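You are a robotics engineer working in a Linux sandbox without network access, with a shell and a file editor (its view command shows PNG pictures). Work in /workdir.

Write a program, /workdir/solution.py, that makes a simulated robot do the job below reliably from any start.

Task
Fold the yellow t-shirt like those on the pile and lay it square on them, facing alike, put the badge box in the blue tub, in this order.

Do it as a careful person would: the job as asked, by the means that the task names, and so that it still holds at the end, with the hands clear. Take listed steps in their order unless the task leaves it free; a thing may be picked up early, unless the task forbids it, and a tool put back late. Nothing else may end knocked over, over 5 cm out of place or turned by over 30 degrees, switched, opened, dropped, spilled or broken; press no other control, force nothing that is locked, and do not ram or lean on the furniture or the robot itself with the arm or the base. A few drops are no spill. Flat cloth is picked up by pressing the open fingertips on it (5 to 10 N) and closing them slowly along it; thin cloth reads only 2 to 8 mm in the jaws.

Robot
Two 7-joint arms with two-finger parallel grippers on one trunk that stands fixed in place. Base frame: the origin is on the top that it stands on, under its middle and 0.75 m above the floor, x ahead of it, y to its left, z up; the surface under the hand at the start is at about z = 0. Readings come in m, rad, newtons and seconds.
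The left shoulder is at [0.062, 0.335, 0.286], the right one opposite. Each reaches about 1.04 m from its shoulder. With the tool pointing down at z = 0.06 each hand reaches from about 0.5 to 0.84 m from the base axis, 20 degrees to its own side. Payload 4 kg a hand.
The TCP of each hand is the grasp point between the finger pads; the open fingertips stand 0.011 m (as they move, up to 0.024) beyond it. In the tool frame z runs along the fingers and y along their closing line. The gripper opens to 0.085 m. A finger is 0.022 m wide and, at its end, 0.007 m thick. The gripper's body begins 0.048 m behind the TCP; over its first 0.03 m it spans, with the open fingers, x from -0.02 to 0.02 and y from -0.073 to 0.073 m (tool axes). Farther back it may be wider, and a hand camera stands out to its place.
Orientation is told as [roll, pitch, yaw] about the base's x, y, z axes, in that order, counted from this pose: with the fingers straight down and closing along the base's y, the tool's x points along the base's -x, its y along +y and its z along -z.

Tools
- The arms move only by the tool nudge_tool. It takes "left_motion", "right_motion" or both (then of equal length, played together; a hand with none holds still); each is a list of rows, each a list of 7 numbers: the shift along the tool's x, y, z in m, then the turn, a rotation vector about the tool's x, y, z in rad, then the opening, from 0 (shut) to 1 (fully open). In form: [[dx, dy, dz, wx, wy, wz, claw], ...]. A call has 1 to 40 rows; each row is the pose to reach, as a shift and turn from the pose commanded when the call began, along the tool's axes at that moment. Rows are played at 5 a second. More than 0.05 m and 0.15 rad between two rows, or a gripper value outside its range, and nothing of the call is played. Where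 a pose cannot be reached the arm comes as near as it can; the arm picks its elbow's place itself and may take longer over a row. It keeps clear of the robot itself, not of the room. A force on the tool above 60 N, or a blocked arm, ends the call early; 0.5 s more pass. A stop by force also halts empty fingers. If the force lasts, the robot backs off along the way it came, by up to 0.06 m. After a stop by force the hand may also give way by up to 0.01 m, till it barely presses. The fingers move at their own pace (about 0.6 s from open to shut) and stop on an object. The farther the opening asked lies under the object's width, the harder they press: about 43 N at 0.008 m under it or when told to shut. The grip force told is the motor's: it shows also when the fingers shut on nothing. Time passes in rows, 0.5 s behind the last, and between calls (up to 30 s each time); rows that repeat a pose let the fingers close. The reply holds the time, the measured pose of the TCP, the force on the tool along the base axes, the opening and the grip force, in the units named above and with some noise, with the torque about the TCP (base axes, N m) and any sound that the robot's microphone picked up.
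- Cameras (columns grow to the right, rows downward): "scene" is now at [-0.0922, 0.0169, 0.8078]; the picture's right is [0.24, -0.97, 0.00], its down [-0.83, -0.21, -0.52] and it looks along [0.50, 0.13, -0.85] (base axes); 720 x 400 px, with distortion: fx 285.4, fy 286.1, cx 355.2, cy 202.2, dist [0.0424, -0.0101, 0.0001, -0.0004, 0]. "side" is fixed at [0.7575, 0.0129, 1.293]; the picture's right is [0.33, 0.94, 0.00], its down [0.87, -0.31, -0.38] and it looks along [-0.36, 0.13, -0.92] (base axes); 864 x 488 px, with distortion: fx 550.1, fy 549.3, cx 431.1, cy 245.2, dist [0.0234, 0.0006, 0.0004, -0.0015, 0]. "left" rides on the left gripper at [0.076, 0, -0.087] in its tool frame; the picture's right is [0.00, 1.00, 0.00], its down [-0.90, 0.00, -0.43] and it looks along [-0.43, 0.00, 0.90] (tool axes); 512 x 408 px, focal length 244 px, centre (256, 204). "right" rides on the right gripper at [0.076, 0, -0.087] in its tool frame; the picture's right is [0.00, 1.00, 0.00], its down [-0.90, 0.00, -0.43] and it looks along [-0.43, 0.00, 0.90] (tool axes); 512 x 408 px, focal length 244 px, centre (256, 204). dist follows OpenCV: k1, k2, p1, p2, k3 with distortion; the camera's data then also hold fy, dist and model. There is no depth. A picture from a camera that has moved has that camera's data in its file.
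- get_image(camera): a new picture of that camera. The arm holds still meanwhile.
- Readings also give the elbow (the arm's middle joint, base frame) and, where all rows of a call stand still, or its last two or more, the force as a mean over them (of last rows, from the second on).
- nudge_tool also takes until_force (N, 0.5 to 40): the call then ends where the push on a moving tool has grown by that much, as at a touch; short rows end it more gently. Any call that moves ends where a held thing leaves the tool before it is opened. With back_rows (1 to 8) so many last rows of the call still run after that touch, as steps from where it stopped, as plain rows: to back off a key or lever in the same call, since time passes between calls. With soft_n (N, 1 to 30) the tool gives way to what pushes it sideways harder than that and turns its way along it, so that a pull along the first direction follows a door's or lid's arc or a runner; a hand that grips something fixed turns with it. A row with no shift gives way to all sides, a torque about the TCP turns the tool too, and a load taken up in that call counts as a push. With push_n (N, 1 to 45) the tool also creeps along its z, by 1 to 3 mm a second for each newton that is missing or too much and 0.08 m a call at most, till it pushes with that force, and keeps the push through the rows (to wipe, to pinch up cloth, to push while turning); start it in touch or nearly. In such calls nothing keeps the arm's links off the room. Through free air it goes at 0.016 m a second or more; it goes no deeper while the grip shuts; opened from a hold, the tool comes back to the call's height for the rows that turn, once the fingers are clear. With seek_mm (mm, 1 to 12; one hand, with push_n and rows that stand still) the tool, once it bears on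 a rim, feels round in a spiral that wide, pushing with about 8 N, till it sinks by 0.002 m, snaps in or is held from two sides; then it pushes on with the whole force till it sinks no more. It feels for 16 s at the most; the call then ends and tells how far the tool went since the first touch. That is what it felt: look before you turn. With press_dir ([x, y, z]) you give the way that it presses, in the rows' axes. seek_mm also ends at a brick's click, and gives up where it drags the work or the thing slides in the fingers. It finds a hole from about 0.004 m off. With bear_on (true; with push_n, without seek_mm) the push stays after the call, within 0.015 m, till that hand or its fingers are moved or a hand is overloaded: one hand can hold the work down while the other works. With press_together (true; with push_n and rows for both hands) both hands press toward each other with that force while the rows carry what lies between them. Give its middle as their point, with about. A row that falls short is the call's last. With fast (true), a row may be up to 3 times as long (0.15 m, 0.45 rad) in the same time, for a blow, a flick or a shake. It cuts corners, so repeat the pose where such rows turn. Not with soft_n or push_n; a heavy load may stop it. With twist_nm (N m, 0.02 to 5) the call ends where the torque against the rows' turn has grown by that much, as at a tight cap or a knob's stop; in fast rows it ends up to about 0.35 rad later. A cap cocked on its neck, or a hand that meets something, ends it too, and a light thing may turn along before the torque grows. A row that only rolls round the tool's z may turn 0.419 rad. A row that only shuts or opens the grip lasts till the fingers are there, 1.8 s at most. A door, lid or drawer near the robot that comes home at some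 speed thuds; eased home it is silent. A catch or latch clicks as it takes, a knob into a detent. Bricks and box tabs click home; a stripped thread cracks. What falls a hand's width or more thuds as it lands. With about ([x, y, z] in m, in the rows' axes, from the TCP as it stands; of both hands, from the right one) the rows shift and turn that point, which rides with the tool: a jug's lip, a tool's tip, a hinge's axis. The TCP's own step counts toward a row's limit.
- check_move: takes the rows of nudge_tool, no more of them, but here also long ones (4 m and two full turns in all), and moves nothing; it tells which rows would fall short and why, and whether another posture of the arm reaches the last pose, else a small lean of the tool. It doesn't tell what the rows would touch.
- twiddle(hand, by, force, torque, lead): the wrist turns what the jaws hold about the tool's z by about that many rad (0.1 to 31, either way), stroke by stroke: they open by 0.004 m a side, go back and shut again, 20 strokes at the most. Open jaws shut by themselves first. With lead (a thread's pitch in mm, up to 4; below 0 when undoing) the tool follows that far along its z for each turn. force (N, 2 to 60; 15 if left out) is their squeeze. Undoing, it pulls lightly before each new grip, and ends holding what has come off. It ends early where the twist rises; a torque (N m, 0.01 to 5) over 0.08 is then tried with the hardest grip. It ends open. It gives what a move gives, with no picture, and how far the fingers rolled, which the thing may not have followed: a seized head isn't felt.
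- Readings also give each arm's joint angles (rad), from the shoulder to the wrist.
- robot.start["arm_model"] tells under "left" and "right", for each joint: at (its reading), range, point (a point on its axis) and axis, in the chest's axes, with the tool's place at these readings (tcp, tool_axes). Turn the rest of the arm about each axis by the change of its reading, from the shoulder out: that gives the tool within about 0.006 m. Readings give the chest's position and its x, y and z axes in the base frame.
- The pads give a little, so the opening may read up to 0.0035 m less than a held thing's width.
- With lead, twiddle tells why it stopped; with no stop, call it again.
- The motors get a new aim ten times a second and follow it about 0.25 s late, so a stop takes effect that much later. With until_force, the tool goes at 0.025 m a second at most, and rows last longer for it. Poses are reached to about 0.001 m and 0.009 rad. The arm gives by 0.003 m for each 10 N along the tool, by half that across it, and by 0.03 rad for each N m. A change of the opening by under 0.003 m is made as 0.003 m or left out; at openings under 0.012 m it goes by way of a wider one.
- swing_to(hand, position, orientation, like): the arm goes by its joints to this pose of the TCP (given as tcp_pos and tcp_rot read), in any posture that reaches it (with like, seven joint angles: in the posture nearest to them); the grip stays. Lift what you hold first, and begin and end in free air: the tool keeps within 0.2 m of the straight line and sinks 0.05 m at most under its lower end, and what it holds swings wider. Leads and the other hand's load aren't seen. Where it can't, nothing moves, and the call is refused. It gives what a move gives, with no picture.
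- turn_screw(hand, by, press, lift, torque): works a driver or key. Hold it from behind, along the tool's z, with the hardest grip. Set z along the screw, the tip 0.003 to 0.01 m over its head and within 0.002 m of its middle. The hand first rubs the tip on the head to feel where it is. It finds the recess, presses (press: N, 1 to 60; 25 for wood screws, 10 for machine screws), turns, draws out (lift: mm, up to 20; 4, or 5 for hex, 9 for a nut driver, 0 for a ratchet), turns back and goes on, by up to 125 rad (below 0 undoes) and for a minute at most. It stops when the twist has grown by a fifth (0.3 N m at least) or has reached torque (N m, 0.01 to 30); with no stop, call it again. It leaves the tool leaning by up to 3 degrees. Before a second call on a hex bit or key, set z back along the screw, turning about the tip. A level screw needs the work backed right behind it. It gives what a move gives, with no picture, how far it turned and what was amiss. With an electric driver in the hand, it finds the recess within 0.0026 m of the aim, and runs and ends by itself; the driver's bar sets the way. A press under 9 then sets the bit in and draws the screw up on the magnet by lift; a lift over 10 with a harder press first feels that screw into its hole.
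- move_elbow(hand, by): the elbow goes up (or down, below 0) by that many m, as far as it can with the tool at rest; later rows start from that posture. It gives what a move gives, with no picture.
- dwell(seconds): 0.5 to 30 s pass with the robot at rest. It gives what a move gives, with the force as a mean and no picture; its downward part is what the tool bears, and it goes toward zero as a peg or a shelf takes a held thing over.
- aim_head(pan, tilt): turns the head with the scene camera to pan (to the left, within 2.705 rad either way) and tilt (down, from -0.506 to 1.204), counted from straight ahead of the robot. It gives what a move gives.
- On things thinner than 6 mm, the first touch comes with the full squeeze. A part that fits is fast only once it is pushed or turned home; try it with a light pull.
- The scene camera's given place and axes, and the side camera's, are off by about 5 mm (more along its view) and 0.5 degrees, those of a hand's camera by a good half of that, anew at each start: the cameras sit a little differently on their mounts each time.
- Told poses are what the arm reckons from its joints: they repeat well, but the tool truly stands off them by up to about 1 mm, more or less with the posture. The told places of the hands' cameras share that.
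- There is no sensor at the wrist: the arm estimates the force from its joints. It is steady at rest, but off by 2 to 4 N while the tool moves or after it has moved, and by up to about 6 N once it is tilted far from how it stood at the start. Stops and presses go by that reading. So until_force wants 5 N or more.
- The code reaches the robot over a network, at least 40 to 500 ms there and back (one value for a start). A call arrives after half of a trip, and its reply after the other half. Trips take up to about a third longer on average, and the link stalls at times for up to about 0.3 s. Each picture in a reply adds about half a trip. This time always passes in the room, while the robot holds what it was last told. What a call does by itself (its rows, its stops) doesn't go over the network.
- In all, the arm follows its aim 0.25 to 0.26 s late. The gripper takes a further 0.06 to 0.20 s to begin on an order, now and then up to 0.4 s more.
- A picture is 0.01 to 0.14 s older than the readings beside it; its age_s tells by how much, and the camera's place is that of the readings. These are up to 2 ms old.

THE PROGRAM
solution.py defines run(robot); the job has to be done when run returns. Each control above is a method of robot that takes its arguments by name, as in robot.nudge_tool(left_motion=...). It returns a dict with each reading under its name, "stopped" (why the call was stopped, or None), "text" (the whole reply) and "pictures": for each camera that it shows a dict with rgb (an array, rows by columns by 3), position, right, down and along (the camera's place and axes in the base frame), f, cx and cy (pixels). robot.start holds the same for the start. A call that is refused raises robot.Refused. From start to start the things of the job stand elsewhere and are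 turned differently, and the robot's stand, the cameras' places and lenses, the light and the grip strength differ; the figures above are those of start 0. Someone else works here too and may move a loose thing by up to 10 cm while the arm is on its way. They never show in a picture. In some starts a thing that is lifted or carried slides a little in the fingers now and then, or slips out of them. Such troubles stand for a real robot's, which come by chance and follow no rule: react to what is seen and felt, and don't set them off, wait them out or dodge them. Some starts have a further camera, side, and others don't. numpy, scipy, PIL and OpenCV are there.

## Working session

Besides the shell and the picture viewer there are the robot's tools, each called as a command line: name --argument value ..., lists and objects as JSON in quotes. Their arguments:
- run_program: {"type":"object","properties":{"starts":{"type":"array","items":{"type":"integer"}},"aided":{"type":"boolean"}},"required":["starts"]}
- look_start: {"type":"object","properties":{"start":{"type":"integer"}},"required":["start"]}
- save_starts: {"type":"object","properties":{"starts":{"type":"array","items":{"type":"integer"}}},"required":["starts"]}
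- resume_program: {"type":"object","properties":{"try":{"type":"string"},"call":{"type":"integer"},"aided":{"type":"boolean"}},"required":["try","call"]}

Start 0 reads:
t: 0.0
left_tcp_pos: [0.434, 0.4523, 0.3362]
left_tcp_rot: [-0.002, 0.0, 0.002]
left_force: [0.0, 0.0, 0.0]
left_wrist_torque: [0.0, 0.0, 0.0]
left_width: 0.0852
left_grip_force: 0.0
left_joint angles: [0.426, 0.265, 0.984, 1.564, -0.223, 1.433, -2.571]
left_elbow: [0.1689, 0.29, 0.6901]
right_tcp_pos: [0.3754, 0.0269, 0.2602]
right_tcp_rot: [0.0, 0.0, 0.0]
right_force: [0.0, 0.0, 0.0]
right_wrist_torque: [0.0, 0.0, 0.0]
right_width: 0.0852
right_grip_force: 0.2
right_joint angles: [0.822, 0.436, -0.033, 1.45, 0.016, 1.255, 2.285]
right_elbow: [0.1849, -0.2029, 0.667]
chest position: [-0.0, -0.0001, 0.2858]
chest axes: [[1.0, 0.0, 0.0], [0.0, 1.0, 0.0], [0.0, 0.0, 1.0]]
head pan, tilt: [0.244, 1.026]
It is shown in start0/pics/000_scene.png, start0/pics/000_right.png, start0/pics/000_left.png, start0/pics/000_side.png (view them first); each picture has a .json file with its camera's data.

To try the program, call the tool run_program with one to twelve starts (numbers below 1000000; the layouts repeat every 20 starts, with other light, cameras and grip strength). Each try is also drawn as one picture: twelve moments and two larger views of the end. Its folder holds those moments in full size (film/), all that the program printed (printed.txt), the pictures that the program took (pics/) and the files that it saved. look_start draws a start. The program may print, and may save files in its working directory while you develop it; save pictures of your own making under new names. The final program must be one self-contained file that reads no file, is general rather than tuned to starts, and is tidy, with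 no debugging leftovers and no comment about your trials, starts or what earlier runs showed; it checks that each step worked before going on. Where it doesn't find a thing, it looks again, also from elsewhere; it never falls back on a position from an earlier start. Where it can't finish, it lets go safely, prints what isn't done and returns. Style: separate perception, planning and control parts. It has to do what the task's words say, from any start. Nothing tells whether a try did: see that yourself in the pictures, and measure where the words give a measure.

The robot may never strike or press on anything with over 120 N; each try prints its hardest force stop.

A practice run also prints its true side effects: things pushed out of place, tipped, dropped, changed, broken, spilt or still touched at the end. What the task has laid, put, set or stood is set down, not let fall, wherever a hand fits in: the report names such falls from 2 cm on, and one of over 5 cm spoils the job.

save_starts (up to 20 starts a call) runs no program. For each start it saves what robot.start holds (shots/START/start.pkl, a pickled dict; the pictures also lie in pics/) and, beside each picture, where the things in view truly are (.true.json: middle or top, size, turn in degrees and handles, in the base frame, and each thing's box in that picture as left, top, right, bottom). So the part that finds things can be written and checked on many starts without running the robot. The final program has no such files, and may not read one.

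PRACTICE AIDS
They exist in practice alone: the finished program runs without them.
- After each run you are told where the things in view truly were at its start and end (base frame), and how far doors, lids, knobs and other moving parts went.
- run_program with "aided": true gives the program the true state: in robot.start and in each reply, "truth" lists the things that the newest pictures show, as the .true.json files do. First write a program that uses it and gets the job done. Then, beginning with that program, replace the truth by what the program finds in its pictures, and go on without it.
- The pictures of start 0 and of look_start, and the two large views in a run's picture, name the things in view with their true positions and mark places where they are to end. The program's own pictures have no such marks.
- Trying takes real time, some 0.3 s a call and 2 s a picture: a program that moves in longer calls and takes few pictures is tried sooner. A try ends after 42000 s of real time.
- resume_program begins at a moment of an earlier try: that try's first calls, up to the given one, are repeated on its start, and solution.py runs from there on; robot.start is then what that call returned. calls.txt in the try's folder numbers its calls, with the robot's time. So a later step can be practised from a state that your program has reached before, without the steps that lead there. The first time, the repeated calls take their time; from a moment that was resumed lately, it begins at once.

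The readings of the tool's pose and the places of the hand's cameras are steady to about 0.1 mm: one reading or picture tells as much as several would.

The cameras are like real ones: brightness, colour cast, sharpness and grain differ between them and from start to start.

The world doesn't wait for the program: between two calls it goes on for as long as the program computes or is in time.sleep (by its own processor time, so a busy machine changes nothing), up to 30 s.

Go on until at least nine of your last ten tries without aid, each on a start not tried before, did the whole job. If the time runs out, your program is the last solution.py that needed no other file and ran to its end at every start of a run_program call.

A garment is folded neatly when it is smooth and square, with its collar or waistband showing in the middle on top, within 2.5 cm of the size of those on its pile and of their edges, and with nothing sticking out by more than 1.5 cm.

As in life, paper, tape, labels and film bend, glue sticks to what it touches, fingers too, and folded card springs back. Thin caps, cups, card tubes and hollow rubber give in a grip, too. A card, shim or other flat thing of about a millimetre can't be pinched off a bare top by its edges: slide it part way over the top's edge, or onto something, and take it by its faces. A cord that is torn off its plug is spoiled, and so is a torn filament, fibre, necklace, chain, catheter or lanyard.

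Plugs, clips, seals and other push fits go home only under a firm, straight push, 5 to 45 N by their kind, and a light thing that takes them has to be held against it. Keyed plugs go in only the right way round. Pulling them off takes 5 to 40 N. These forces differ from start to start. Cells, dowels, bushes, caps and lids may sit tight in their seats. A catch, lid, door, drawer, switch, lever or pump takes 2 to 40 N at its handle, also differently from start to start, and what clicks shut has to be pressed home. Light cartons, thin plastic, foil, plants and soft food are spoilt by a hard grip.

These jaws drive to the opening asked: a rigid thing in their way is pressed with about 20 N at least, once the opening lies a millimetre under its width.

```bash
cd /workdir; ls -laR . | head -50; cat start0/pics/*.json; nproc; free -g; python3 -c "import cv2,scipy,numpy;print(cv2.__version__,scipy.__version__,numpy.__version__)"; pip list 2>/dev/null
```

```text
.:
total 16
drwxr-xr-x  4 agent agent 4096 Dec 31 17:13 .
drwxr-xr-x 22 root  root  4096 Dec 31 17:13 ..
drwxr-xr-x  2 agent agent 4096 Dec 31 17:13 pics
drwxr-xr-x  3 agent agent 4096 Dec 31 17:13 start0

./pics:
total 8
drwxr-xr-x 2 agent agent 4096 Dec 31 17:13 .
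drwxr-xr-x 4 agent agent 4096 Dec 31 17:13 ..

./start0:
total 12
drwxr-xr-x 3 agent agent 4096 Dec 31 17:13 .
drwxr-xr-x 4 agent agent 4096 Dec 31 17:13 ..
drwxr-xr-x 2 agent agent 4096 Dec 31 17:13 pics

./start0/pics:
total 1500
drwxr-xr-x 2 agent agent   4096 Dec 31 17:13 .
drwxr-xr-x 3 agent agent   4096 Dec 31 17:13 ..
-rw-r--r-- 1 agent agent    196 Jan  1  1970 000_left.json
-rw-r--r-- 1 agent agent 217076 Jan  1  1970 000_left.png
-rw-r--r-- 1 agent agent    196 Jan  1  1970 000_right.json
-rw-r--r-- 1 agent agent 294682 Jan  1  1970 000_right.png
-rw-r--r-- 1 agent agent    277 Jan  1  1970 000_scene.json
-rw-r--r-- 1 agent agent 433072 Jan  1  1970 000_scene.png
-rw-r--r-- 1 agent agent    273 Jan  1  1970 000_side.json
-rw-r--r-- 1 agent agent 562004 Jan  1  1970 000_side.png
{"position": [0.3581, 0.4522, 0.4228], "right": [-0.0011, 1.0, -0.0016], "down": [0.9027, 0.0017, 0.4304], "along": [0.4304, -0.001, -0.9027], "f": 244.5, "cx": 256.0, "cy": 204.0, "age_s": 0.048}{"position": [0.2986, 0.0273, 0.3461], "right": [0.0001, 1.0, -0.0008], "down": [0.9029, 0.0003, 0.4298], "along": [0.4298, -0.0008, -0.9029], "f": 244.5, "cx": 256.0, "cy": 204.0, "age_s": 0.023}{"position": [-0.0922, 0.0169, 0.8078], "right": [0.2415, -0.9704, 0.0], "down": [-0.8297, -0.2065, -0.5186], "along": [0.5032, 0.1252, -0.855], "f": 285.4, "cx": 355.2, "cy": 202.2, "fy": 286.1, "dist": [0.0424, -0.0101, 0.0001, -0.0004, 0], "model": "radial", "age_s": 0.045}{"position": [0.7575, 0.0129, 1.293], "right": [0.3303, 0.9439, 0.0], "down": [0.873, -0.3055, -0.3801], "along": [-0.3588, 0.1256, -0.9249], "f": 550.1, "cx": 431.1, "cy": 245.2, "fy": 549.3, "dist": [0.0234, 0.0006, 0.0004, -0.0015, 0], "model": "radial", "age_s": 0.084}2
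               total        used        free      shared  buff/cache   available
Mem:               3           0           3           0           0           3
Swap:              0           0           0
4.12.0 1.16.1 2.3.5
```

View /workdir/start0/pics/000_scene.png

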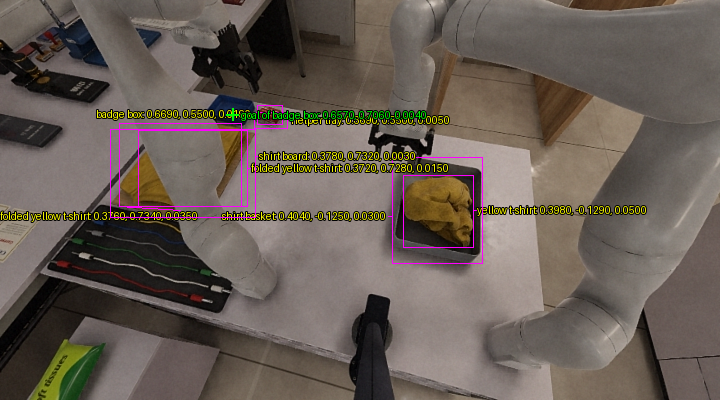

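View /workdir/start0/pics/000_side.png

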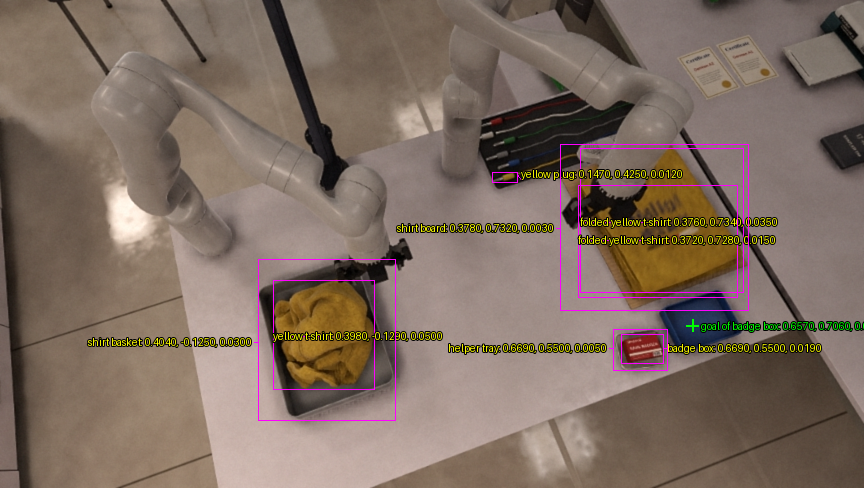

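View /workdir/start0/pics/000_left.png

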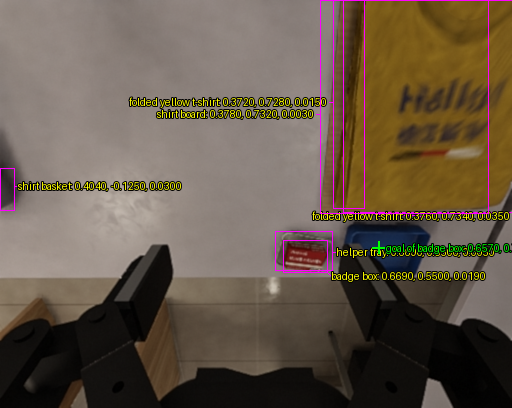

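View /workdir/start0/pics/000_right.png

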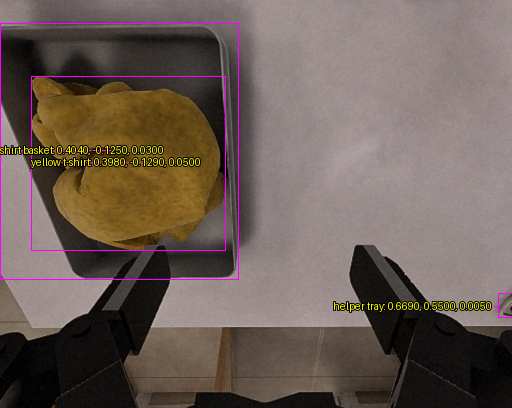

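save_starts --starts '[0,1,2,3,4,5,6,7,8,9,10,11,12,13,14,15,16,17,18,19]'

```text
shots/0: start.pkl, pics/000_scene.true.json, pics/000_right.true.json, pics/000_left.true.json, pics/000_side.true.json
shots/1: start.pkl, pics/000_scene.true.json, pics/000_right.true.json, pics/000_left.true.json, pics/000_side.true.json
shots/2: start.pkl, pics/000_scene.true.json, pics/000_right.true.json, pics/000_left.true.json, pics/000_side.true.json
shots/3: start.pkl, pics/000_scene.true.json, pics/000_right.true.json, pics/000_left.true.json, pics/000_side.true.json
shots/4: start.pkl, pics/000_scene.true.json, pics/000_right.true.json, pics/000_left.true.json, pics/000_side.true.json
shots/5: start.pkl, pics/000_scene.true.json, pics/000_right.true.json, pics/000_left.true.json, pics/000_side.true.json
shots/6: start.pkl, pics/000_scene.true.json, pics/000_right.true.json, pics/000_left.true.json, pics/000_side.true.json
shots/7: start.pkl, pics/000_scene.true.json, pics/000_right.true.json, pics/000_left.true.json, pics/000_side.true.json
shots/8: start.pkl, pics/000_scene.true.json, pics/000_right.true.json, pics/000_left.true.json, pics/000_side.true.json
shots/9: start.pkl, pics/000_scene.true.json, pics/000_right.true.json, pics/000_left.true.json, pics/000_side.true.json
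shots/10: start.pkl, pics/000_scene.true.json, pics/000_right.true.json, pics/000_left.true.json, pics/000_side.true.json
shots/11: start.pkl, pics/000_scene.true.json, pics/000_right.true.json, pics/000_left.true.json, pics/000_side.true.json
shots/12: start.pkl, pics/000_scene.true.json, pics/000_right.true.json, pics/000_left.true.json, pics/000_side.true.json
shots/13: start.pkl, pics/000_scene.true.json, pics/000_right.true.json, pics/000_left.true.json, pics/000_side.true.json
shots/14: start.pkl, pics/000_scene.true.json, pics/000_right.true.json, pics/000_left.true.json, pics/000_side.true.json
shots/15: start.pkl, pics/000_scene.true.json, pics/000_right.true.json, pics/000_left.true.json, pics/000_side.true.json
shots/16: start.pkl, pics/000_scene.true.json, pics/000_right.true.json, pics/000_left.true.json, pics/000_side.true.json
shots/17: start.pkl, pics/000_scene.true.json, pics/000_right.true.json, pics/000_left.true.json, pics/000_side.true.json
shots/18: start.pkl, pics/000_scene.true.json, pics/000_right.true.json, pics/000_left.true.json, pics/000_side.true.json
shots/19: start.pkl, pics/000_scene.true.json, pics/000_right.true.json, pics/000_left.true.json, pics/000_side.true.json
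```

look_start --start 1

```text
t: 0.0
left_tcp_pos: [0.4488, 0.5434, 0.3616]
left_tcp_rot: [-0.002, 0.0, 0.0]
left_force: [0.0, 0.0, 0.0]
left_wrist_torque: [0.0, 0.0, 0.0]
left_width: 0.0851
left_grip_force: 0.1
left_joint angles: [-0.045, 0.347, 0.693, 1.323, -0.22, 1.548, -2.428]
left_elbow: [0.207, 0.343, 0.6799]
right_tcp_pos: [0.3729, 0.0559, 0.2595]
right_tcp_rot: [0.0, -0.002, 0.0]
right_force: [0.0, 0.0, 0.0]
right_wrist_torque: [0.0, 0.0, 0.0]
right_width: 0.0851
right_grip_force: 0.1
right_joint angles: [0.894, 0.482, 0.009, 1.377, -0.003, 1.281, 2.257]
right_elbow: [0.1869, -0.1811, 0.6589]
chest position: [0.0001, 0.0, 0.286]
chest axes: [[1.0, 0.0, 0.0], [0.0, 1.0, 0.0], [0.0, 0.0, 1.0]]
head pan, tilt: [0.206, 0.96]
pictures: runs/002_start1/pics/000_scene.png, runs/002_start1/pics/000_right.png, runs/002_start1/pics/000_left.png, runs/002_start1/pics/000_side.png
```

```bash
cd /workdir; ls; cat shots/0/pics/000_side.true.json; echo; cat shots/0/pics/000_scene.true.json; echo; python3 -c "
import pickle
s=pickle.load(open('shots/0/start.pkl','rb'))
for k,v in s.items():
    if k=='pictures':
        for c,p in v.items(): print(c,{a:(b.shape if a=='rgb' else b) for a,b in p.items()})
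    else: print(k,':',v)
"
```

```text
pics
runs
shots
start0
{"time_s": 0.0, "things": [{"name": "yellow t-shirt", "centre": [0.398, -0.129, 0.05], "corners": [[0.311, -0.043, 0.073], [0.297, -0.224, 0.019], [0.493, -0.209, 0.009], [0.515, -0.082, 0.013]], "top_z": 0.145, "own_corners": [[0.357, -0.226, 0.006], [0.374, -0.195, 0.006], [0.438, -0.226, 0.035], [0.425, -0.224, 0.008]], "lies_open": 0.13, "neck": [0.42, -0.07, 0.083], "box": [273, 280, 374, 389]}, {"name": "badge box", "centre": [0.669, 0.55, 0.019], "size": [0.075, 0.05, 0.03], "yaw": 81.0, "tilt": 0, "foot_top_z": [0.004, 0.034], "box": [621, 334, 663, 363]}, {"name": "fair tub", "top": [0.657, 0.706, 0.004], "size": [0.144, 0.104], "yaw": 88.0}, {"name": "shirt basket", "centre": [0.404, -0.125, 0.03], "size": [0.24, 0.31, 0.06], "yaw": 90.0, "tilt": 0, "foot_top_z": [0.0, 0.06], "box": [258, 259, 395, 420]}, {"name": "folded yellow t-shirt", "centre": [0.376, 0.734, 0.035], "size": [0.286, 0.372, 0.02], "yaw": 93.0, "tilt": 0, "foot_top_z": [0.026, 0.045], "box": [580, 148, 743, 292]}, {"name": "helper tray", "centre": [0.669, 0.55, 0.005], "size": [0.105, 0.085, 0.009], "yaw": 77.0, "tilt": 0, "foot_top_z": [0.0, 0.009], "box": [613, 329, 667, 370]}, {"name": "folded yellow t-shirt", "centre": [0.372, 0.728, 0.015], "size": [0.286, 0.372, 0.02], "yaw": 90.0, "tilt": 0, "foot_top_z": [0.002, 0.028], "box": [578, 185, 737, 297]}, {"name": "yellow plug", "centre": [0.147, 0.425, 0.012], "size": [0.014, 0.014, 0.07], "yaw": -91.0, "tilt": 91, "foot_top_z": [0.004, 0.019], "box": [492, 172, 517, 182]}, {"name": "shirt board", "centre": [0.378, 0.732, 0.003], "size": [0.32, 0.39, 0.006], "yaw": 91.0, "tilt": 0, "foot_top_z": [0.0, 0.006], "box": [560, 144, 748, 310]}]}
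{"time_s": 0.0, "things": [{"name": "yellow t-shirt", "centre": [0.398, -0.129, 0.05], "corners": [[0.311, -0.043, 0.073], [0.297, -0.224, 0.019], [0.493, -0.209, 0.009], [0.515, -0.082, 0.013]], "top_z": 0.145, "own_corners": [[0.357, -0.226, 0.006], [0.374, -0.195, 0.006], [0.438, -0.226, 0.035], [0.425, -0.224, 0.008]], "lies_open": 0.13, "neck": [0.42, -0.07, 0.083], "box": [403, 175, 473, 247]}, {"name": "badge box", "centre": [0.669, 0.55, 0.019], "size": [0.075, 0.05, 0.03], "yaw": 81.0, "tilt": 0, "foot_top_z": [0.004, 0.034], "box": [257, 105, 282, 124]}, {"name": "fair tub", "top": [0.657, 0.706, 0.004], "size": [0.144, 0.104], "yaw": 88.0}, {"name": "shirt basket", "centre": [0.404, -0.125, 0.03], "size": [0.24, 0.31, 0.06], "yaw": 90.0, "tilt": 0, "foot_top_z": [0.0, 0.06], "box": [392, 157, 482, 263]}, {"name": "folded yellow t-shirt", "centre": [0.376, 0.734, 0.035], "size": [0.286, 0.372, 0.02], "yaw": 93.0, "tilt": 0, "foot_top_z": [0.026, 0.045], "box": [119, 123, 241, 206]}, {"name": "helper tray", "centre": [0.669, 0.55, 0.005], "size": [0.105, 0.085, 0.009], "yaw": 77.0, "tilt": 0, "foot_top_z": [0.0, 0.009], "box": [254, 112, 287, 128]}, {"name": "folded yellow t-shirt", "centre": [0.372, 0.728, 0.015], "size": [0.286, 0.372, 0.02], "yaw": 90.0, "tilt": 0, "foot_top_z": [0.002, 0.028], "box": [138, 130, 247, 206]}, {"name": "yellow plug", "centre": [0.147, 0.425, 0.012], "size": [0.014, 0.014, 0.07], "yaw": -91.0, "tilt": 91, "foot_top_z": [0.004, 0.019]}, {"name": "shirt board", "centre": [0.378, 0.732, 0.003], "size": [0.32, 0.39, 0.006], "yaw": 91.0, "tilt": 0, "foot_top_z": [0.0, 0.006], "box": [110, 129, 255, 217]}]}
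stopped : None
text : t: 0.0
left_tcp_pos: [0.434, 0.4523, 0.3362]
left_tcp_rot: [-0.002, 0.0, 0.002]
left_force: [0.0, 0.0, 0.0]
left_wrist_torque: [0.0, 0.0, 0.0]
left_width: 0.0852
left_grip_force: 0.0
left_joint angles: [0.426, 0.265, 0.984, 1.564, -0.223, 1.433, -2.571]
left_elbow: [0.1689, 0.29, 0.6901]
right_tcp_pos: [0.3754, 0.0269, 0.2602]
right_tcp_rot: [0.0, 0.0, 0.0]
right_force: [0.0, 0.0, 0.0]
right_wrist_torque: [0.0, 0.0, 0.0]
right_width: 0.0852
right_grip_force: 0.2
right_joint angles: [0.822, 0.436, -0.033, 1.45, 0.016, 1.255, 2.285]
right_elbow: [0.1849, -0.2029, 0.667]
chest position: [-0.0, -0.0001, 0.2858]
chest axes: [[1.0, 0.0, 0.0], [0.0, 1.0, 0.0], [0.0, 0.0, 1.0]]
head pan, tilt: [0.244, 1.026]
t : 0.0
left_tcp_pos : [0.434, 0.4523, 0.3362]
left_tcp_rot : [-0.002, 0.0, 0.002]
left_force : [0.0, 0.0, 0.0]
left_wrist_torque : [0.0, 0.0, 0.0]
left_width : 0.0852
left_grip_force : 0.0
left_joint angles : [0.426, 0.265, 0.984, 1.564, -0.223, 1.433, -2.571]
left_elbow : [0.1689, 0.29, 0.6901]
right_tcp_pos : [0.3754, 0.0269, 0.2602]
right_tcp_rot : [0.0, 0.0, 0.0]
right_force : [0.0, 0.0, 0.0]
right_wrist_torque : [0.0, 0.0, 0.0]
right_width : 0.0852
right_grip_force : 0.2
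right_joint angles : [0.822, 0.436, -0.033, 1.45, 0.016, 1.255, 2.285]
right_elbow : [0.1849, -0.2029, 0.667]
chest position : [-0.0, -0.0001, 0.2858]
chest axes : [[1.0, 0.0, 0.0], [0.0, 1.0, 0.0], [0.0, 0.0, 1.0]]
head pan, tilt : [0.244, 1.026]
scene {'position': array([-0.0922,  0.0169,  0.8078]), 'right': array([ 0.2415, -0.9704,  0.    ]), 'down': array([-0.8297, -0.2065, -0.5186]), 'along': array([ 0.5032,  0.1252, -0.855 ]), 'f': 285.4, 'cx': 355.2, 'cy': 202.2, 'fy': 286.1, 'dist': array([ 0.0424, -0.0101,  0.0001, -0.0004,  0.    ]), 'model': 'radial', 'age_s': 0.045, 'rgb': (400, 720, 3)}
right {'position': array([0.2986, 0.0273, 0.3461]), 'right': array([ 1.e-04,  1.e+00, -8.e-04]), 'down': array([9.029e-01, 3.000e-04, 4.298e-01]), 'along': array([ 4.298e-01, -8.000e-04, -9.029e-01]), 'f': 244.5, 'cx': 256.0, 'cy': 204.0, 'age_s': 0.023, 'rgb': (408, 512, 3)}
left {'position': array([0.3581, 0.4522, 0.4228]), 'right': array([-0.0011,  1.    , -0.0016]), 'down': array([0.9027, 0.0017, 0.4304]), 'along': array([ 0.4304, -0.001 , -0.9027]), 'f': 244.5, 'cx': 256.0, 'cy': 204.0, 'age_s': 0.048, 'rgb': (408, 512, 3)}
side {'position': array([0.7575, 0.0129, 1.293 ]), 'right': array([0.3303, 0.9439, 0.    ]), 'down': array([ 0.873 , -0.3055, -0.3801]), 'along': array([-0.3588,  0.1256, -0.9249]), 'f': 550.1, 'cx': 431.1, 'cy': 245.2, 'fy': 549.3, 'dist': array([ 0.0234,  0.0006,  0.0004, -0.0015,  0.    ]), 'model': 'radial', 'age_s': 0.084, 'rgb': (488, 864, 3)}
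arm_model : {'left': {'at': [0.42656, 0.26564, 0.98402, 1.56312, -0.22375, 1.43239, -2.57035], 'range': [[-3.05433, 3.05433], [-2.19911, 2.19911], [-3.05433, 3.05433], [0.03491, 2.53073], [-3.05433, 3.05433], [-2.04204, 2.04204], [-3.05433, 3.05433]], 'point': [[0.06, 0.33, -0.1283], [0.0622, 0.3349, 0.0], [0.1152, 0.3178, 0.203], [0.1686, 0.2897, 0.4046], [0.3454, 0.3961, 0.3745], [0.4337, 0.4527, 0.3599], [0.4339, 0.4524, 0.1924]], 'axis': [[0.0, 0.0, -1.0], [0.4138, 0.9104, 0.0], [0.239, -0.1086, 0.9649], [-0.5025, 0.8365, 0.2187], [0.8327, 0.5362, -0.1379], [-0.5416, 0.8407, -0.0012], [0.0007, -0.001, -1.0]], 'slides': [False, False, False, False, False, False, False], 'tcp': [0.434, 0.4523, 0.0504], 'tool_axes': [[-1.0, -0.0011, -0.0007], [-0.0011, 1.0, -0.001], [0.0007, -0.001, -1.0]]}, 'right': {'at': [0.82292, 0.43651, -0.03281, 1.45037, 0.01501, 1.25489, 2.28411], 'range': [[-3.05433, 3.05433], [-2.19911, 2.19911], [-3.05433, 3.05433], [0.03491, 2.53073], [-3.05433, 3.05433], [-2.04204, 2.04204], [-3.05433, 3.05433]], 'point': [[0.06, -0.33, -0.1283], [0.0639, -0.3337, 0.0], [0.1291, -0.2728, 0.1907], [0.1848, -0.2034, 0.3814], [0.3097, -0.0494, 0.3168], [0.3754, 0.0268, 0.2839], [0.3753, 0.0269, 0.1164]], 'axis': [[0.0, 0.0, 1.0], [-0.7331, 0.6801, 0.0], [-0.2875, -0.3099, -0.9062], [-0.753, 0.6579, 0.0139], [-0.6221, -0.7186, 0.3107], [-0.7561, 0.6545, -0.0003], [-0.0002, 0.0002, 1.0]], 'slides': [False, False, False, False, False, False, False], 'tcp': [0.3754, 0.0269, -0.0256], 'tool_axes': [[-1.0, 0.0001, -0.0002], [0.0001, 1.0, -0.0002], [0.0002, -0.0002, -1.0]]}}
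```

```bash
cd /workdir; mkdir -p dev; cat > dev/m1.py <<'E'
import pickle,json,glob,numpy as np,cv2
for cam in ['side','scene','left']:
    ims=[]
    for i in range(20):
        s=pickle.load(open(f'shots/{i}/start.pkl','rb'))
        p=s['pictures'].get(cam)
        im=cv2.resize(p['rgb'][...,::-1].copy(),(640,362)) if p else np.zeros((362,640,3),np.uint8)
        cv2.putText(im,str(i),(5,25),0,1,(0,255,0),2)
        ims.append(im)
    for k in range(2):
        sub=ims[k*10:k*10+10]+[np.zeros_like(ims[0])]*2
        cv2.imwrite(f'dev/m_{cam}{k}.png',np.vstack([np.hstack(sub[r*3:r*3+3]) for r in range(4)]))
for i in range(20):
    s=pickle.load(open(f'shots/{i}/start.pkl','rb'))
    T={}
    for f in glob.glob(f'shots/{i}/pics/*.true.json'):
        for t in json.load(open(f))['things']:
            T[(t['name'],tuple(t.get('centre',t.get('top'))))]=t
    print('---',i,list(s['pictures']),s['head pan, tilt'],s['pictures']['scene']['position'],s['pictures']['scene']['f'],s['left_elbow'])
    for k,t in sorted(T.items()):
        print('  ',k[0],k[1],t.get('size'),t.get('yaw'),t.get('lies_open',''))
E
python3 dev/m1.py
```

```text
--- 0 ['scene', 'right', 'left', 'side'] [0.244, 1.026] [-0.0922  0.0169  0.8078] 285.4 [0.1689, 0.29, 0.6901]
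   badge box (0.669, 0.55, 0.019) [0.075, 0.05, 0.03] 81.0 
   fair tub (0.657, 0.706, 0.004) [0.144, 0.104] 88.0 
   folded yellow t-shirt (0.372, 0.728, 0.015) [0.286, 0.372, 0.02] 90.0 
   folded yellow t-shirt (0.376, 0.734, 0.035) [0.286, 0.372, 0.02] 93.0 
   helper tray (0.669, 0.55, 0.005) [0.105, 0.085, 0.009] 77.0 
   shirt basket (0.404, -0.125, 0.03) [0.24, 0.31, 0.06] 90.0 
   shirt board (0.378, 0.732, 0.003) [0.32, 0.39, 0.006] 91.0 
   yellow plug (0.147, 0.425, 0.012) [0.014, 0.014, 0.07] -91.0 
   yellow t-shirt (0.398, -0.129, 0.05) None None 0.13
--- 1 ['scene', 'right', 'left', 'side'] [0.206, 0.96] [-0.0874  0.0151  0.8124] 324.7 [0.207, 0.343, 0.6799]
   badge box (0.652, 0.503, 0.019) [0.075, 0.05, 0.03] 80.0 
   blue tub (0.647, 0.7, 0.018) [0.15, 0.11, 0.035] 90.0 
   fair tub (0.647, 0.7, 0.004) [0.144, 0.104] 90.0 
   folded yellow t-shirt (0.37, 0.728, 0.015) [0.286, 0.372, 0.02] 89.0 
   folded yellow t-shirt (0.376, 0.732, 0.035) [0.286, 0.372, 0.02] 91.0 
   helper tray (0.652, 0.503, 0.005) [0.105, 0.085, 0.009] 76.0 
   shirt basket (0.41, -0.093, 0.03) [0.24, 0.31, 0.06] 94.0 
   shirt board (0.377, 0.73, 0.003) [0.32, 0.39, 0.006] 90.0 
   yellow t-shirt (0.404, -0.097, 0.05) None None 0.12
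--- 2 ['scene', 'right', 'left', 'side'] [0.199, 0.941] [-0.0862  0.0149  0.8139] 319.4 [0.18, 0.2821, 0.6859]
   badge box (0.677, 0.514, 0.019) [0.075, 0.05, 0.03] -174.0 
   fair tub (0.647, 0.695, 0.004) [0.144, 0.104] 93.0 
   folded yellow t-shirt (0.37, 0.728, 0.015) [0.286, 0.372, 0.02] 89.0 
   folded yellow t-shirt (0.376, 0.732, 0.035) [0.286, 0.372, 0.02] 91.0 
   helper tray (0.677, 0.514, 0.005) [0.105, 0.085, 0.009] -178.0 
   shirt basket (0.41, -0.111, 0.03) [0.24, 0.31, 0.06] 96.0 
   shirt board (0.377, 0.73, 0.003) [0.32, 0.39, 0.006] 90.0 
   yellow plug (0.147, 0.425, 0.012) [0.014, 0.014, 0.07] -91.0 
   yellow t-shirt (0.404, -0.115, 0.05) None None 0.12
--- 3 ['scene', 'right', 'left', 'side'] [0.241, 0.955] [-0.0877  0.0178  0.8129] 327.7 [0.16, 0.334, 0.695]
   badge box (0.626, 0.463, 0.019) [0.075, 0.05, 0.03] 165.0 
   fair tub (0.667, 0.68, 0.004) [0.144, 0.104] 92.0 
   folded yellow t-shirt (0.37, 0.728, 0.015) [0.286, 0.372, 0.02] 89.0 
   folded yellow t-shirt (0.376, 0.732, 0.035) [0.286, 0.372, 0.02] 91.0 
   helper tray (0.626, 0.463, 0.005) [0.105, 0.085, 0.009] 161.0 
   shirt basket (0.404, -0.096, 0.03) [0.24, 0.31, 0.06] 94.0 
   yellow t-shirt (0.399, -0.1, 0.05) None None 0.12
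--- 4 ['scene', 'right', 'left', 'side'] [0.264, 1.0] [-0.0908  0.0186  0.8096] 300.0 [0.2291, 0.2791, 0.6681]
   badge box (0.661, 0.517, 0.019) [0.075, 0.05, 0.03] 67.0 
   blue tub (0.647, 0.7, 0.018) [0.15, 0.11, 0.035] 90.0 
   fair tub (0.647, 0.7, 0.004) [0.144, 0.104] 90.0 
   folded yellow t-shirt (0.371, 0.721, 0.015) [0.286, 0.372, 0.02] 89.0 
   folded yellow t-shirt (0.377, 0.726, 0.035) [0.286, 0.372, 0.02] 92.0 
   helper tray (0.661, 0.517, 0.005) [0.105, 0.085, 0.009] 63.0 
   shirt basket (0.415, -0.105, 0.03) [0.24, 0.31, 0.06] 88.0 
   shirt board (0.378, 0.724, 0.003) [0.32, 0.39, 0.006] 91.0 
   yellow plug (0.147, 0.425, 0.012) [0.014, 0.014, 0.07] -91.0 
   yellow t-shirt (0.409, -0.108, 0.05) None None 0.13
--- 5 ['scene', 'right', 'left', 'side'] [0.213, 1.007] [-0.0905  0.0151  0.809 ] 296.4 [0.1619, 0.245, 0.6852]
   badge box (0.651, 0.481, 0.019) [0.075, 0.05, 0.03] -113.0 
   blue plug (0.113, 0.455, 0.011) [0.014, 0.014, 0.07] -178.0 
   fair tub (0.659, 0.703, 0.004) [0.144, 0.104] 97.0 
   folded yellow t-shirt (0.37, 0.728, 0.015) [0.286, 0.372, 0.02] 89.0 
   folded yellow t-shirt (0.376, 0.732, 0.035) [0.286, 0.372, 0.02] 91.0 
   helper tray (0.651, 0.481, 0.005) [0.105, 0.085, 0.009] -117.0 
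   shirt basket (0.392, -0.14, 0.03) [0.24, 0.31, 0.06] 90.0 
   shirt board (0.377, 0.73, 0.003) [0.32, 0.39, 0.006] 90.0 
   yellow plug (0.147, 0.425, 0.012) [0.014, 0.014, 0.07] -91.0 
   yellow t-shirt (0.386, -0.144, 0.05) None None 0.13
--- 6 ['scene', 'right', 'left', 'side'] [0.194, 0.953] [-0.0868  0.0144  0.813 ] 309.2 [0.1682, 0.3041, 0.6919]
   badge box (0.592, 0.452, 0.019) [0.075, 0.05, 0.03] -47.0 
   blue plug (0.113, 0.455, 0.011) [0.014, 0.014, 0.07] -178.0 
   blue tub (0.647, 0.7, 0.018) [0.15, 0.11, 0.035] 90.0 
   fair tub (0.647, 0.7, 0.004) [0.144, 0.104] 90.0 
   folded yellow t-shirt (0.37, 0.728, 0.015) [0.286, 0.372, 0.02] 89.0 
   folded yellow t-shirt (0.376, 0.732, 0.035) [0.286, 0.372, 0.02] 91.0 
   grey plug (0.079, 0.435, 0.011) [0.014, 0.014, 0.07] -178.0 
   helper tray (0.592, 0.452, 0.005) [0.105, 0.085, 0.009] -51.0 
   shirt basket (0.405, -0.105, 0.03) [0.24, 0.31, 0.06] 94.0 
   shirt board (0.377, 0.73, 0.003) [0.32, 0.39, 0.006] 90.0 
   yellow lead (0.147, 0.635, 0.007) None None 
   yellow plug (0.147, 0.425, 0.012) [0.014, 0.014, 0.07] -91.0 
   yellow t-shirt (0.4, -0.109, 0.05) None None 0.12
--- 7 ['scene', 'right', 'left', 'side'] [-0.003, 0.902] [-8.230e-02 -3.000e-04  8.169e-01] 284.6 [0.1788, 0.5151, 0.6449]
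   badge box (0.653, 0.451, 0.019) [0.075, 0.05, 0.03] 50.0 
   fair tub (0.66, 0.702, 0.004) [0.144, 0.104] 94.0 
   helper tray (0.653, 0.451, 0.005) [0.105, 0.085, 0.009] 46.0 
   shirt basket (0.41, -0.121, 0.03) [0.24, 0.31, 0.06] 87.0 
   yellow plug (0.147, 0.425, 0.012) [0.014, 0.014, 0.07] -91.0 
   yellow t-shirt (0.404, -0.125, 0.05) None None 0.12
--- 8 ['scene', 'right', 'left', 'side'] [0.211, 1.004] [-0.0903  0.0149  0.8093] 274.6 [0.261, 0.2708, 0.651]
   badge box (0.653, 0.507, 0.019) [0.075, 0.05, 0.03] -117.0 
   blue tub (0.662, 0.683, 0.018) [0.15, 0.11, 0.035] 94.0 
   fair tub (0.662, 0.683, 0.004) [0.144, 0.104] 94.0 
   folded yellow t-shirt (0.37, 0.728, 0.015) [0.286, 0.372, 0.02] 89.0 
   folded yellow t-shirt (0.376, 0.732, 0.035) [0.286, 0.372, 0.02] 91.0 
   helper tray (0.653, 0.507, 0.005) [0.105, 0.085, 0.009] -121.0 
   shirt basket (0.397, -0.123, 0.03) [0.24, 0.31, 0.06] 93.0 
   shirt board (0.377, 0.73, 0.003) [0.32, 0.39, 0.006] 90.0 
   yellow t-shirt (0.391, -0.126, 0.05) None None 0.12
--- 9 ['scene', 'right', 'left', 'side'] [0.291, 0.949] [-0.0883  0.0215  0.8133] 294.1 [0.1622, 0.2861, 0.692]
   badge box (0.657, 0.537, 0.019) [0.075, 0.05, 0.03] -82.0 
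   fair tub (0.649, 0.695, 0.004) [0.144, 0.104] 94.0 
   folded yellow t-shirt (0.37, 0.728, 0.015) [0.286, 0.372, 0.02] 89.0 
   folded yellow t-shirt (0.376, 0.732, 0.035) [0.286, 0.372, 0.02] 91.0 
   helper tray (0.657, 0.537, 0.005) [0.105, 0.085, 0.009] -86.0 
   shirt basket (0.41, -0.111, 0.03) [0.24, 0.31, 0.06] 93.0 
   shirt board (0.377, 0.73, 0.003) [0.32, 0.39, 0.006] 90.0 
   yellow plug (0.147, 0.425, 0.012) [0.014, 0.014, 0.07] -91.0 
   yellow t-shirt (0.404, -0.114, 0.05) None None 0.12
--- 10 ['scene', 'right', 'left', 'side'] [0.223, 0.962] [-0.0878  0.0165  0.8124] 289.2 [0.1621, 0.243, 0.6851]
   badge box (0.631, 0.458, 0.019) [0.075, 0.05, 0.03] 125.0 
   blue plug (0.113, 0.455, 0.011) [0.014, 0.014, 0.07] -178.0 
   fair tub (0.665, 0.683, 0.004) [0.144, 0.104] 90.0 
   folded yellow t-shirt (0.37, 0.728, 0.015) [0.286, 0.372, 0.02] 89.0 
   folded yellow t-shirt (0.376, 0.732, 0.035) [0.286, 0.372, 0.02] 91.0 
   grey plug (0.079, 0.435, 0.011) [0.014, 0.014, 0.07] -178.0 
   helper tray (0.631, 0.458, 0.005) [0.105, 0.085, 0.009] 121.0 
   shirt basket (0.401, -0.091, 0.03) [0.24, 0.31, 0.06] 94.0 
   shirt board (0.377, 0.73, 0.003) [0.32, 0.39, 0.006] 90.0 
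   yellow plug (0.147, 0.425, 0.012) [0.014, 0.014, 0.07] -91.0 
   yellow t-shirt (0.395, -0.095, 0.05) None None 0.12
--- 11 ['scene', 'right', 'left', 'side'] [0.106, 1.004] [-0.089   0.0077  0.8093] 304.6 [0.1271, 0.509, 0.6611]
   badge box (0.659, 0.511, 0.019) [0.075, 0.05, 0.03] -158.0 
   fair tub (0.671, 0.699, 0.004) [0.144, 0.104] 90.0 
   shirt basket (0.407, -0.128, 0.03) [0.24, 0.31, 0.06] 86.0 
   yellow t-shirt (0.4, -0.131, 0.05) None None 0.12
--- 12 ['scene', 'right', 'left', 'side'] [0.255, 0.963] [-0.0885  0.0186  0.8122] 236.7 [0.1662, 0.3122, 0.6931]
   badge box (0.669, 0.47, 0.019) [0.075, 0.05, 0.03] -57.0 
   fair tub (0.647, 0.7, 0.004) [0.144, 0.104] 90.0 
   folded yellow t-shirt (0.37, 0.728, 0.015) [0.286, 0.372, 0.02] 89.0 
   folded yellow t-shirt (0.376, 0.732, 0.035) [0.286, 0.372, 0.02] 91.0 
   helper tray (0.669, 0.47, 0.005) [0.105, 0.085, 0.009] -61.0 
   shirt basket (0.409, -0.102, 0.03) [0.24, 0.31, 0.06] 87.0 
   shirt board (0.377, 0.73, 0.003) [0.32, 0.39, 0.006] 90.0 
   yellow plug (0.147, 0.425, 0.012) [0.014, 0.014, 0.07] -91.0 
   yellow t-shirt (0.403, -0.105, 0.05) None None 0.12
--- 13 ['scene', 'right', 'left', 'side'] [0.307, 0.948] [-0.0887  0.0227  0.8134] 318.1 [0.155, 0.4769, 0.6691]
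   badge box (0.646, 0.547, 0.019) [0.075, 0.05, 0.03] 75.0 
   blue lead (0.113, 0.665, 0.007) None None 
   blue plug (0.113, 0.875, 0.011) [0.014, 0.014, 0.07] -2.0 
   fair tub (0.645, 0.703, 0.004) [0.144, 0.104] 91.0 
   folded yellow t-shirt (0.37, 0.728, 0.015) [0.286, 0.372, 0.02] 89.0 
   folded yellow t-shirt (0.376, 0.732, 0.035) [0.286, 0.372, 0.02] 91.0 
   green lead (0.045, 0.68, 0.007) None None 
   green plug (0.045, 0.89, 0.012) [0.014, 0.014, 0.07] -95.0 
   grey lead (0.079, 0.645, 0.007) None None 
   grey plug (0.079, 0.855, 0.011) [0.014, 0.014, 0.07] -2.0 
   lead tray (0.062, 0.655, 0.005) [0.52, 0.215, 0.009] 90.0 
   shirt basket (0.416, -0.105, 0.03) [0.24, 0.31, 0.06] 84.0 
   shirt board (0.377, 0.73, 0.003) [0.32, 0.39, 0.006] 90.0 
   yellow lead (0.147, 0.635, 0.007) None None 
   yellow plug (0.147, 0.845, 0.011) [0.014, 0.014, 0.07] -2.0 
   yellow t-shirt (0.41, -0.108, 0.05) None None 0.12
--- 14 ['scene', 'right', 'left', 'side'] [0.101, 1.026] [-0.0905  0.007   0.8077] 247.2 [0.1769, 0.549, 0.626]
   badge box (0.653, 0.483, 0.019) [0.075, 0.05, 0.03] -83.0 
   fair tub (0.655, 0.689, 0.004) [0.144, 0.104] 85.0 
   shirt basket (0.392, -0.14, 0.03) [0.24, 0.31, 0.06] 90.0 
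   yellow plug (0.147, 0.425, 0.012) [0.014, 0.014, 0.07] -91.0 
   yellow t-shirt (0.386, -0.144, 0.05) None None 0.13
--- 15 ['scene', 'right', 'left', 'side'] [0.086, 1.028] [-0.0904  0.0059  0.8077] 246.0 [0.1579, 0.3198, 0.6951]
   badge box (0.657, 0.534, 0.019) [0.075, 0.05, 0.03] -2.0 
   fair tub (0.656, 0.684, 0.004) [0.144, 0.104] 83.0 
   folded yellow t-shirt (0.37, 0.728, 0.015) [0.286, 0.372, 0.02] 89.0 
   folded yellow t-shirt (0.376, 0.732, 0.035) [0.286, 0.372, 0.02] 91.0 
   helper tray (0.657, 0.534, 0.005) [0.105, 0.085, 0.009] -6.0 
   shirt basket (0.395, -0.111, 0.03) [0.24, 0.31, 0.06] 89.0 
   shirt board (0.377, 0.73, 0.003) [0.32, 0.39, 0.006] 90.0 
   yellow plug (0.147, 0.425, 0.012) [0.014, 0.014, 0.07] -91.0 
   yellow t-shirt (0.389, -0.115, 0.05) None None 0.12
--- 16 ['scene', 'right', 'left', 'side'] [0.169, 0.944] [-0.086   0.0126  0.8137] 270.8 [0.1131, 0.3371, 0.7029]
   badge box (0.657, 0.514, 0.019) [0.075, 0.05, 0.03] -84.0 
   blue lead (0.113, 0.665, 0.007) None None 
   blue plug (0.113, 0.455, 0.011) [0.014, 0.014, 0.07] -178.0 
   fair tub (0.662, 0.7, 0.004) [0.144, 0.104] 87.0 
   folded yellow t-shirt (0.37, 0.728, 0.015) [0.286, 0.372, 0.02] 89.0 
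   folded yellow t-shirt (0.376, 0.732, 0.035) [0.286, 0.372, 0.02] 91.0 
   grey plug (0.079, 0.435, 0.011) [0.014, 0.014, 0.07] -178.0 
   helper tray (0.657, 0.514, 0.005) [0.105, 0.085, 0.009] -88.0 
   shirt basket (0.398, -0.087, 0.03) [0.24, 0.31, 0.06] 89.0 
   shirt board (0.377, 0.73, 0.003) [0.32, 0.39, 0.006] 90.0 
   yellow lead (0.147, 0.635, 0.007) None None 
   yellow plug (0.147, 0.425, 0.012) [0.014, 0.014, 0.07] -91.0 
   yellow t-shirt (0.392, -0.091, 0.05) None None 0.12
--- 17 ['scene', 'right', 'left', 'side'] [0.229, 1.014] [-0.0911  0.0161  0.8087] 286.0 [0.1472, 0.2929, 0.696]
   badge box (0.643, 0.468, 0.019) [0.075, 0.05, 0.03] -149.0 
   fair tub (0.656, 0.7, 0.004) [0.144, 0.104] 94.0 
   helper tray (0.643, 0.468, 0.005) [0.105, 0.085, 0.009] -153.0 
   shirt basket (0.408, -0.138, 0.03) [0.24, 0.31, 0.06] 90.0 
   yellow t-shirt (0.402, -0.142, 0.05) None None 0.12
--- 18 ['scene', 'right', 'left', 'side'] [0.185, 1.014] [-0.0906  0.0131  0.8086] 238.3 [0.181, 0.2698, 0.6851]
   badge box (0.686, 0.524, 0.019) [0.075, 0.05, 0.03] -171.0 
   blue plug (0.113, 0.455, 0.011) [0.014, 0.014, 0.07] -178.0 
   blue tub (0.667, 0.683, 0.018) [0.15, 0.11, 0.035] 90.0 
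   fair tub (0.667, 0.683, 0.004) [0.144, 0.104] 90.0 
   folded yellow t-shirt (0.372, 0.733, 0.015) [0.286, 0.372, 0.02] 90.0 
   folded yellow t-shirt (0.376, 0.739, 0.035) [0.286, 0.372, 0.02] 93.0 
   helper tray (0.686, 0.524, 0.005) [0.105, 0.085, 0.009] -175.0 
   shirt basket (0.403, -0.114, 0.03) [0.24, 0.31, 0.06] 93.0 
   shirt board (0.378, 0.737, 0.003) [0.32, 0.39, 0.006] 91.0 
   yellow lead (0.147, 0.635, 0.007) None None 
   yellow plug (0.147, 0.425, 0.012) [0.014, 0.014, 0.07] -91.0 
   yellow t-shirt (0.397, -0.118, 0.05) None None 0.12
--- 19 ['scene', 'right', 'left', 'side'] [-0.019, 0.822] [-0.078  -0.0016  0.8233] 241.0 [0.229, 0.271, 0.6671]
   badge box (0.602, 0.466, 0.019) [0.075, 0.05, 0.03] 105.0 
   blue tub (0.658, 0.69, 0.018) [0.15, 0.11, 0.035] 85.0 
   fair tub (0.658, 0.69, 0.004) [0.144, 0.104] 85.0 
   folded yellow t-shirt (0.37, 0.728, 0.015) [0.286, 0.372, 0.02] 89.0 
   folded yellow t-shirt (0.376, 0.732, 0.035) [0.286, 0.372, 0.02] 91.0 
   helper tray (0.602, 0.466, 0.005) [0.105, 0.085, 0.009] 101.0 
   shirt basket (0.412, -0.119, 0.03) [0.24, 0.31, 0.06] 87.0 
   shirt board (0.377, 0.73, 0.003) [0.32, 0.39, 0.006] 90.0 
   yellow t-shirt (0.406, -0.122, 0.05) None None 0.12
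```

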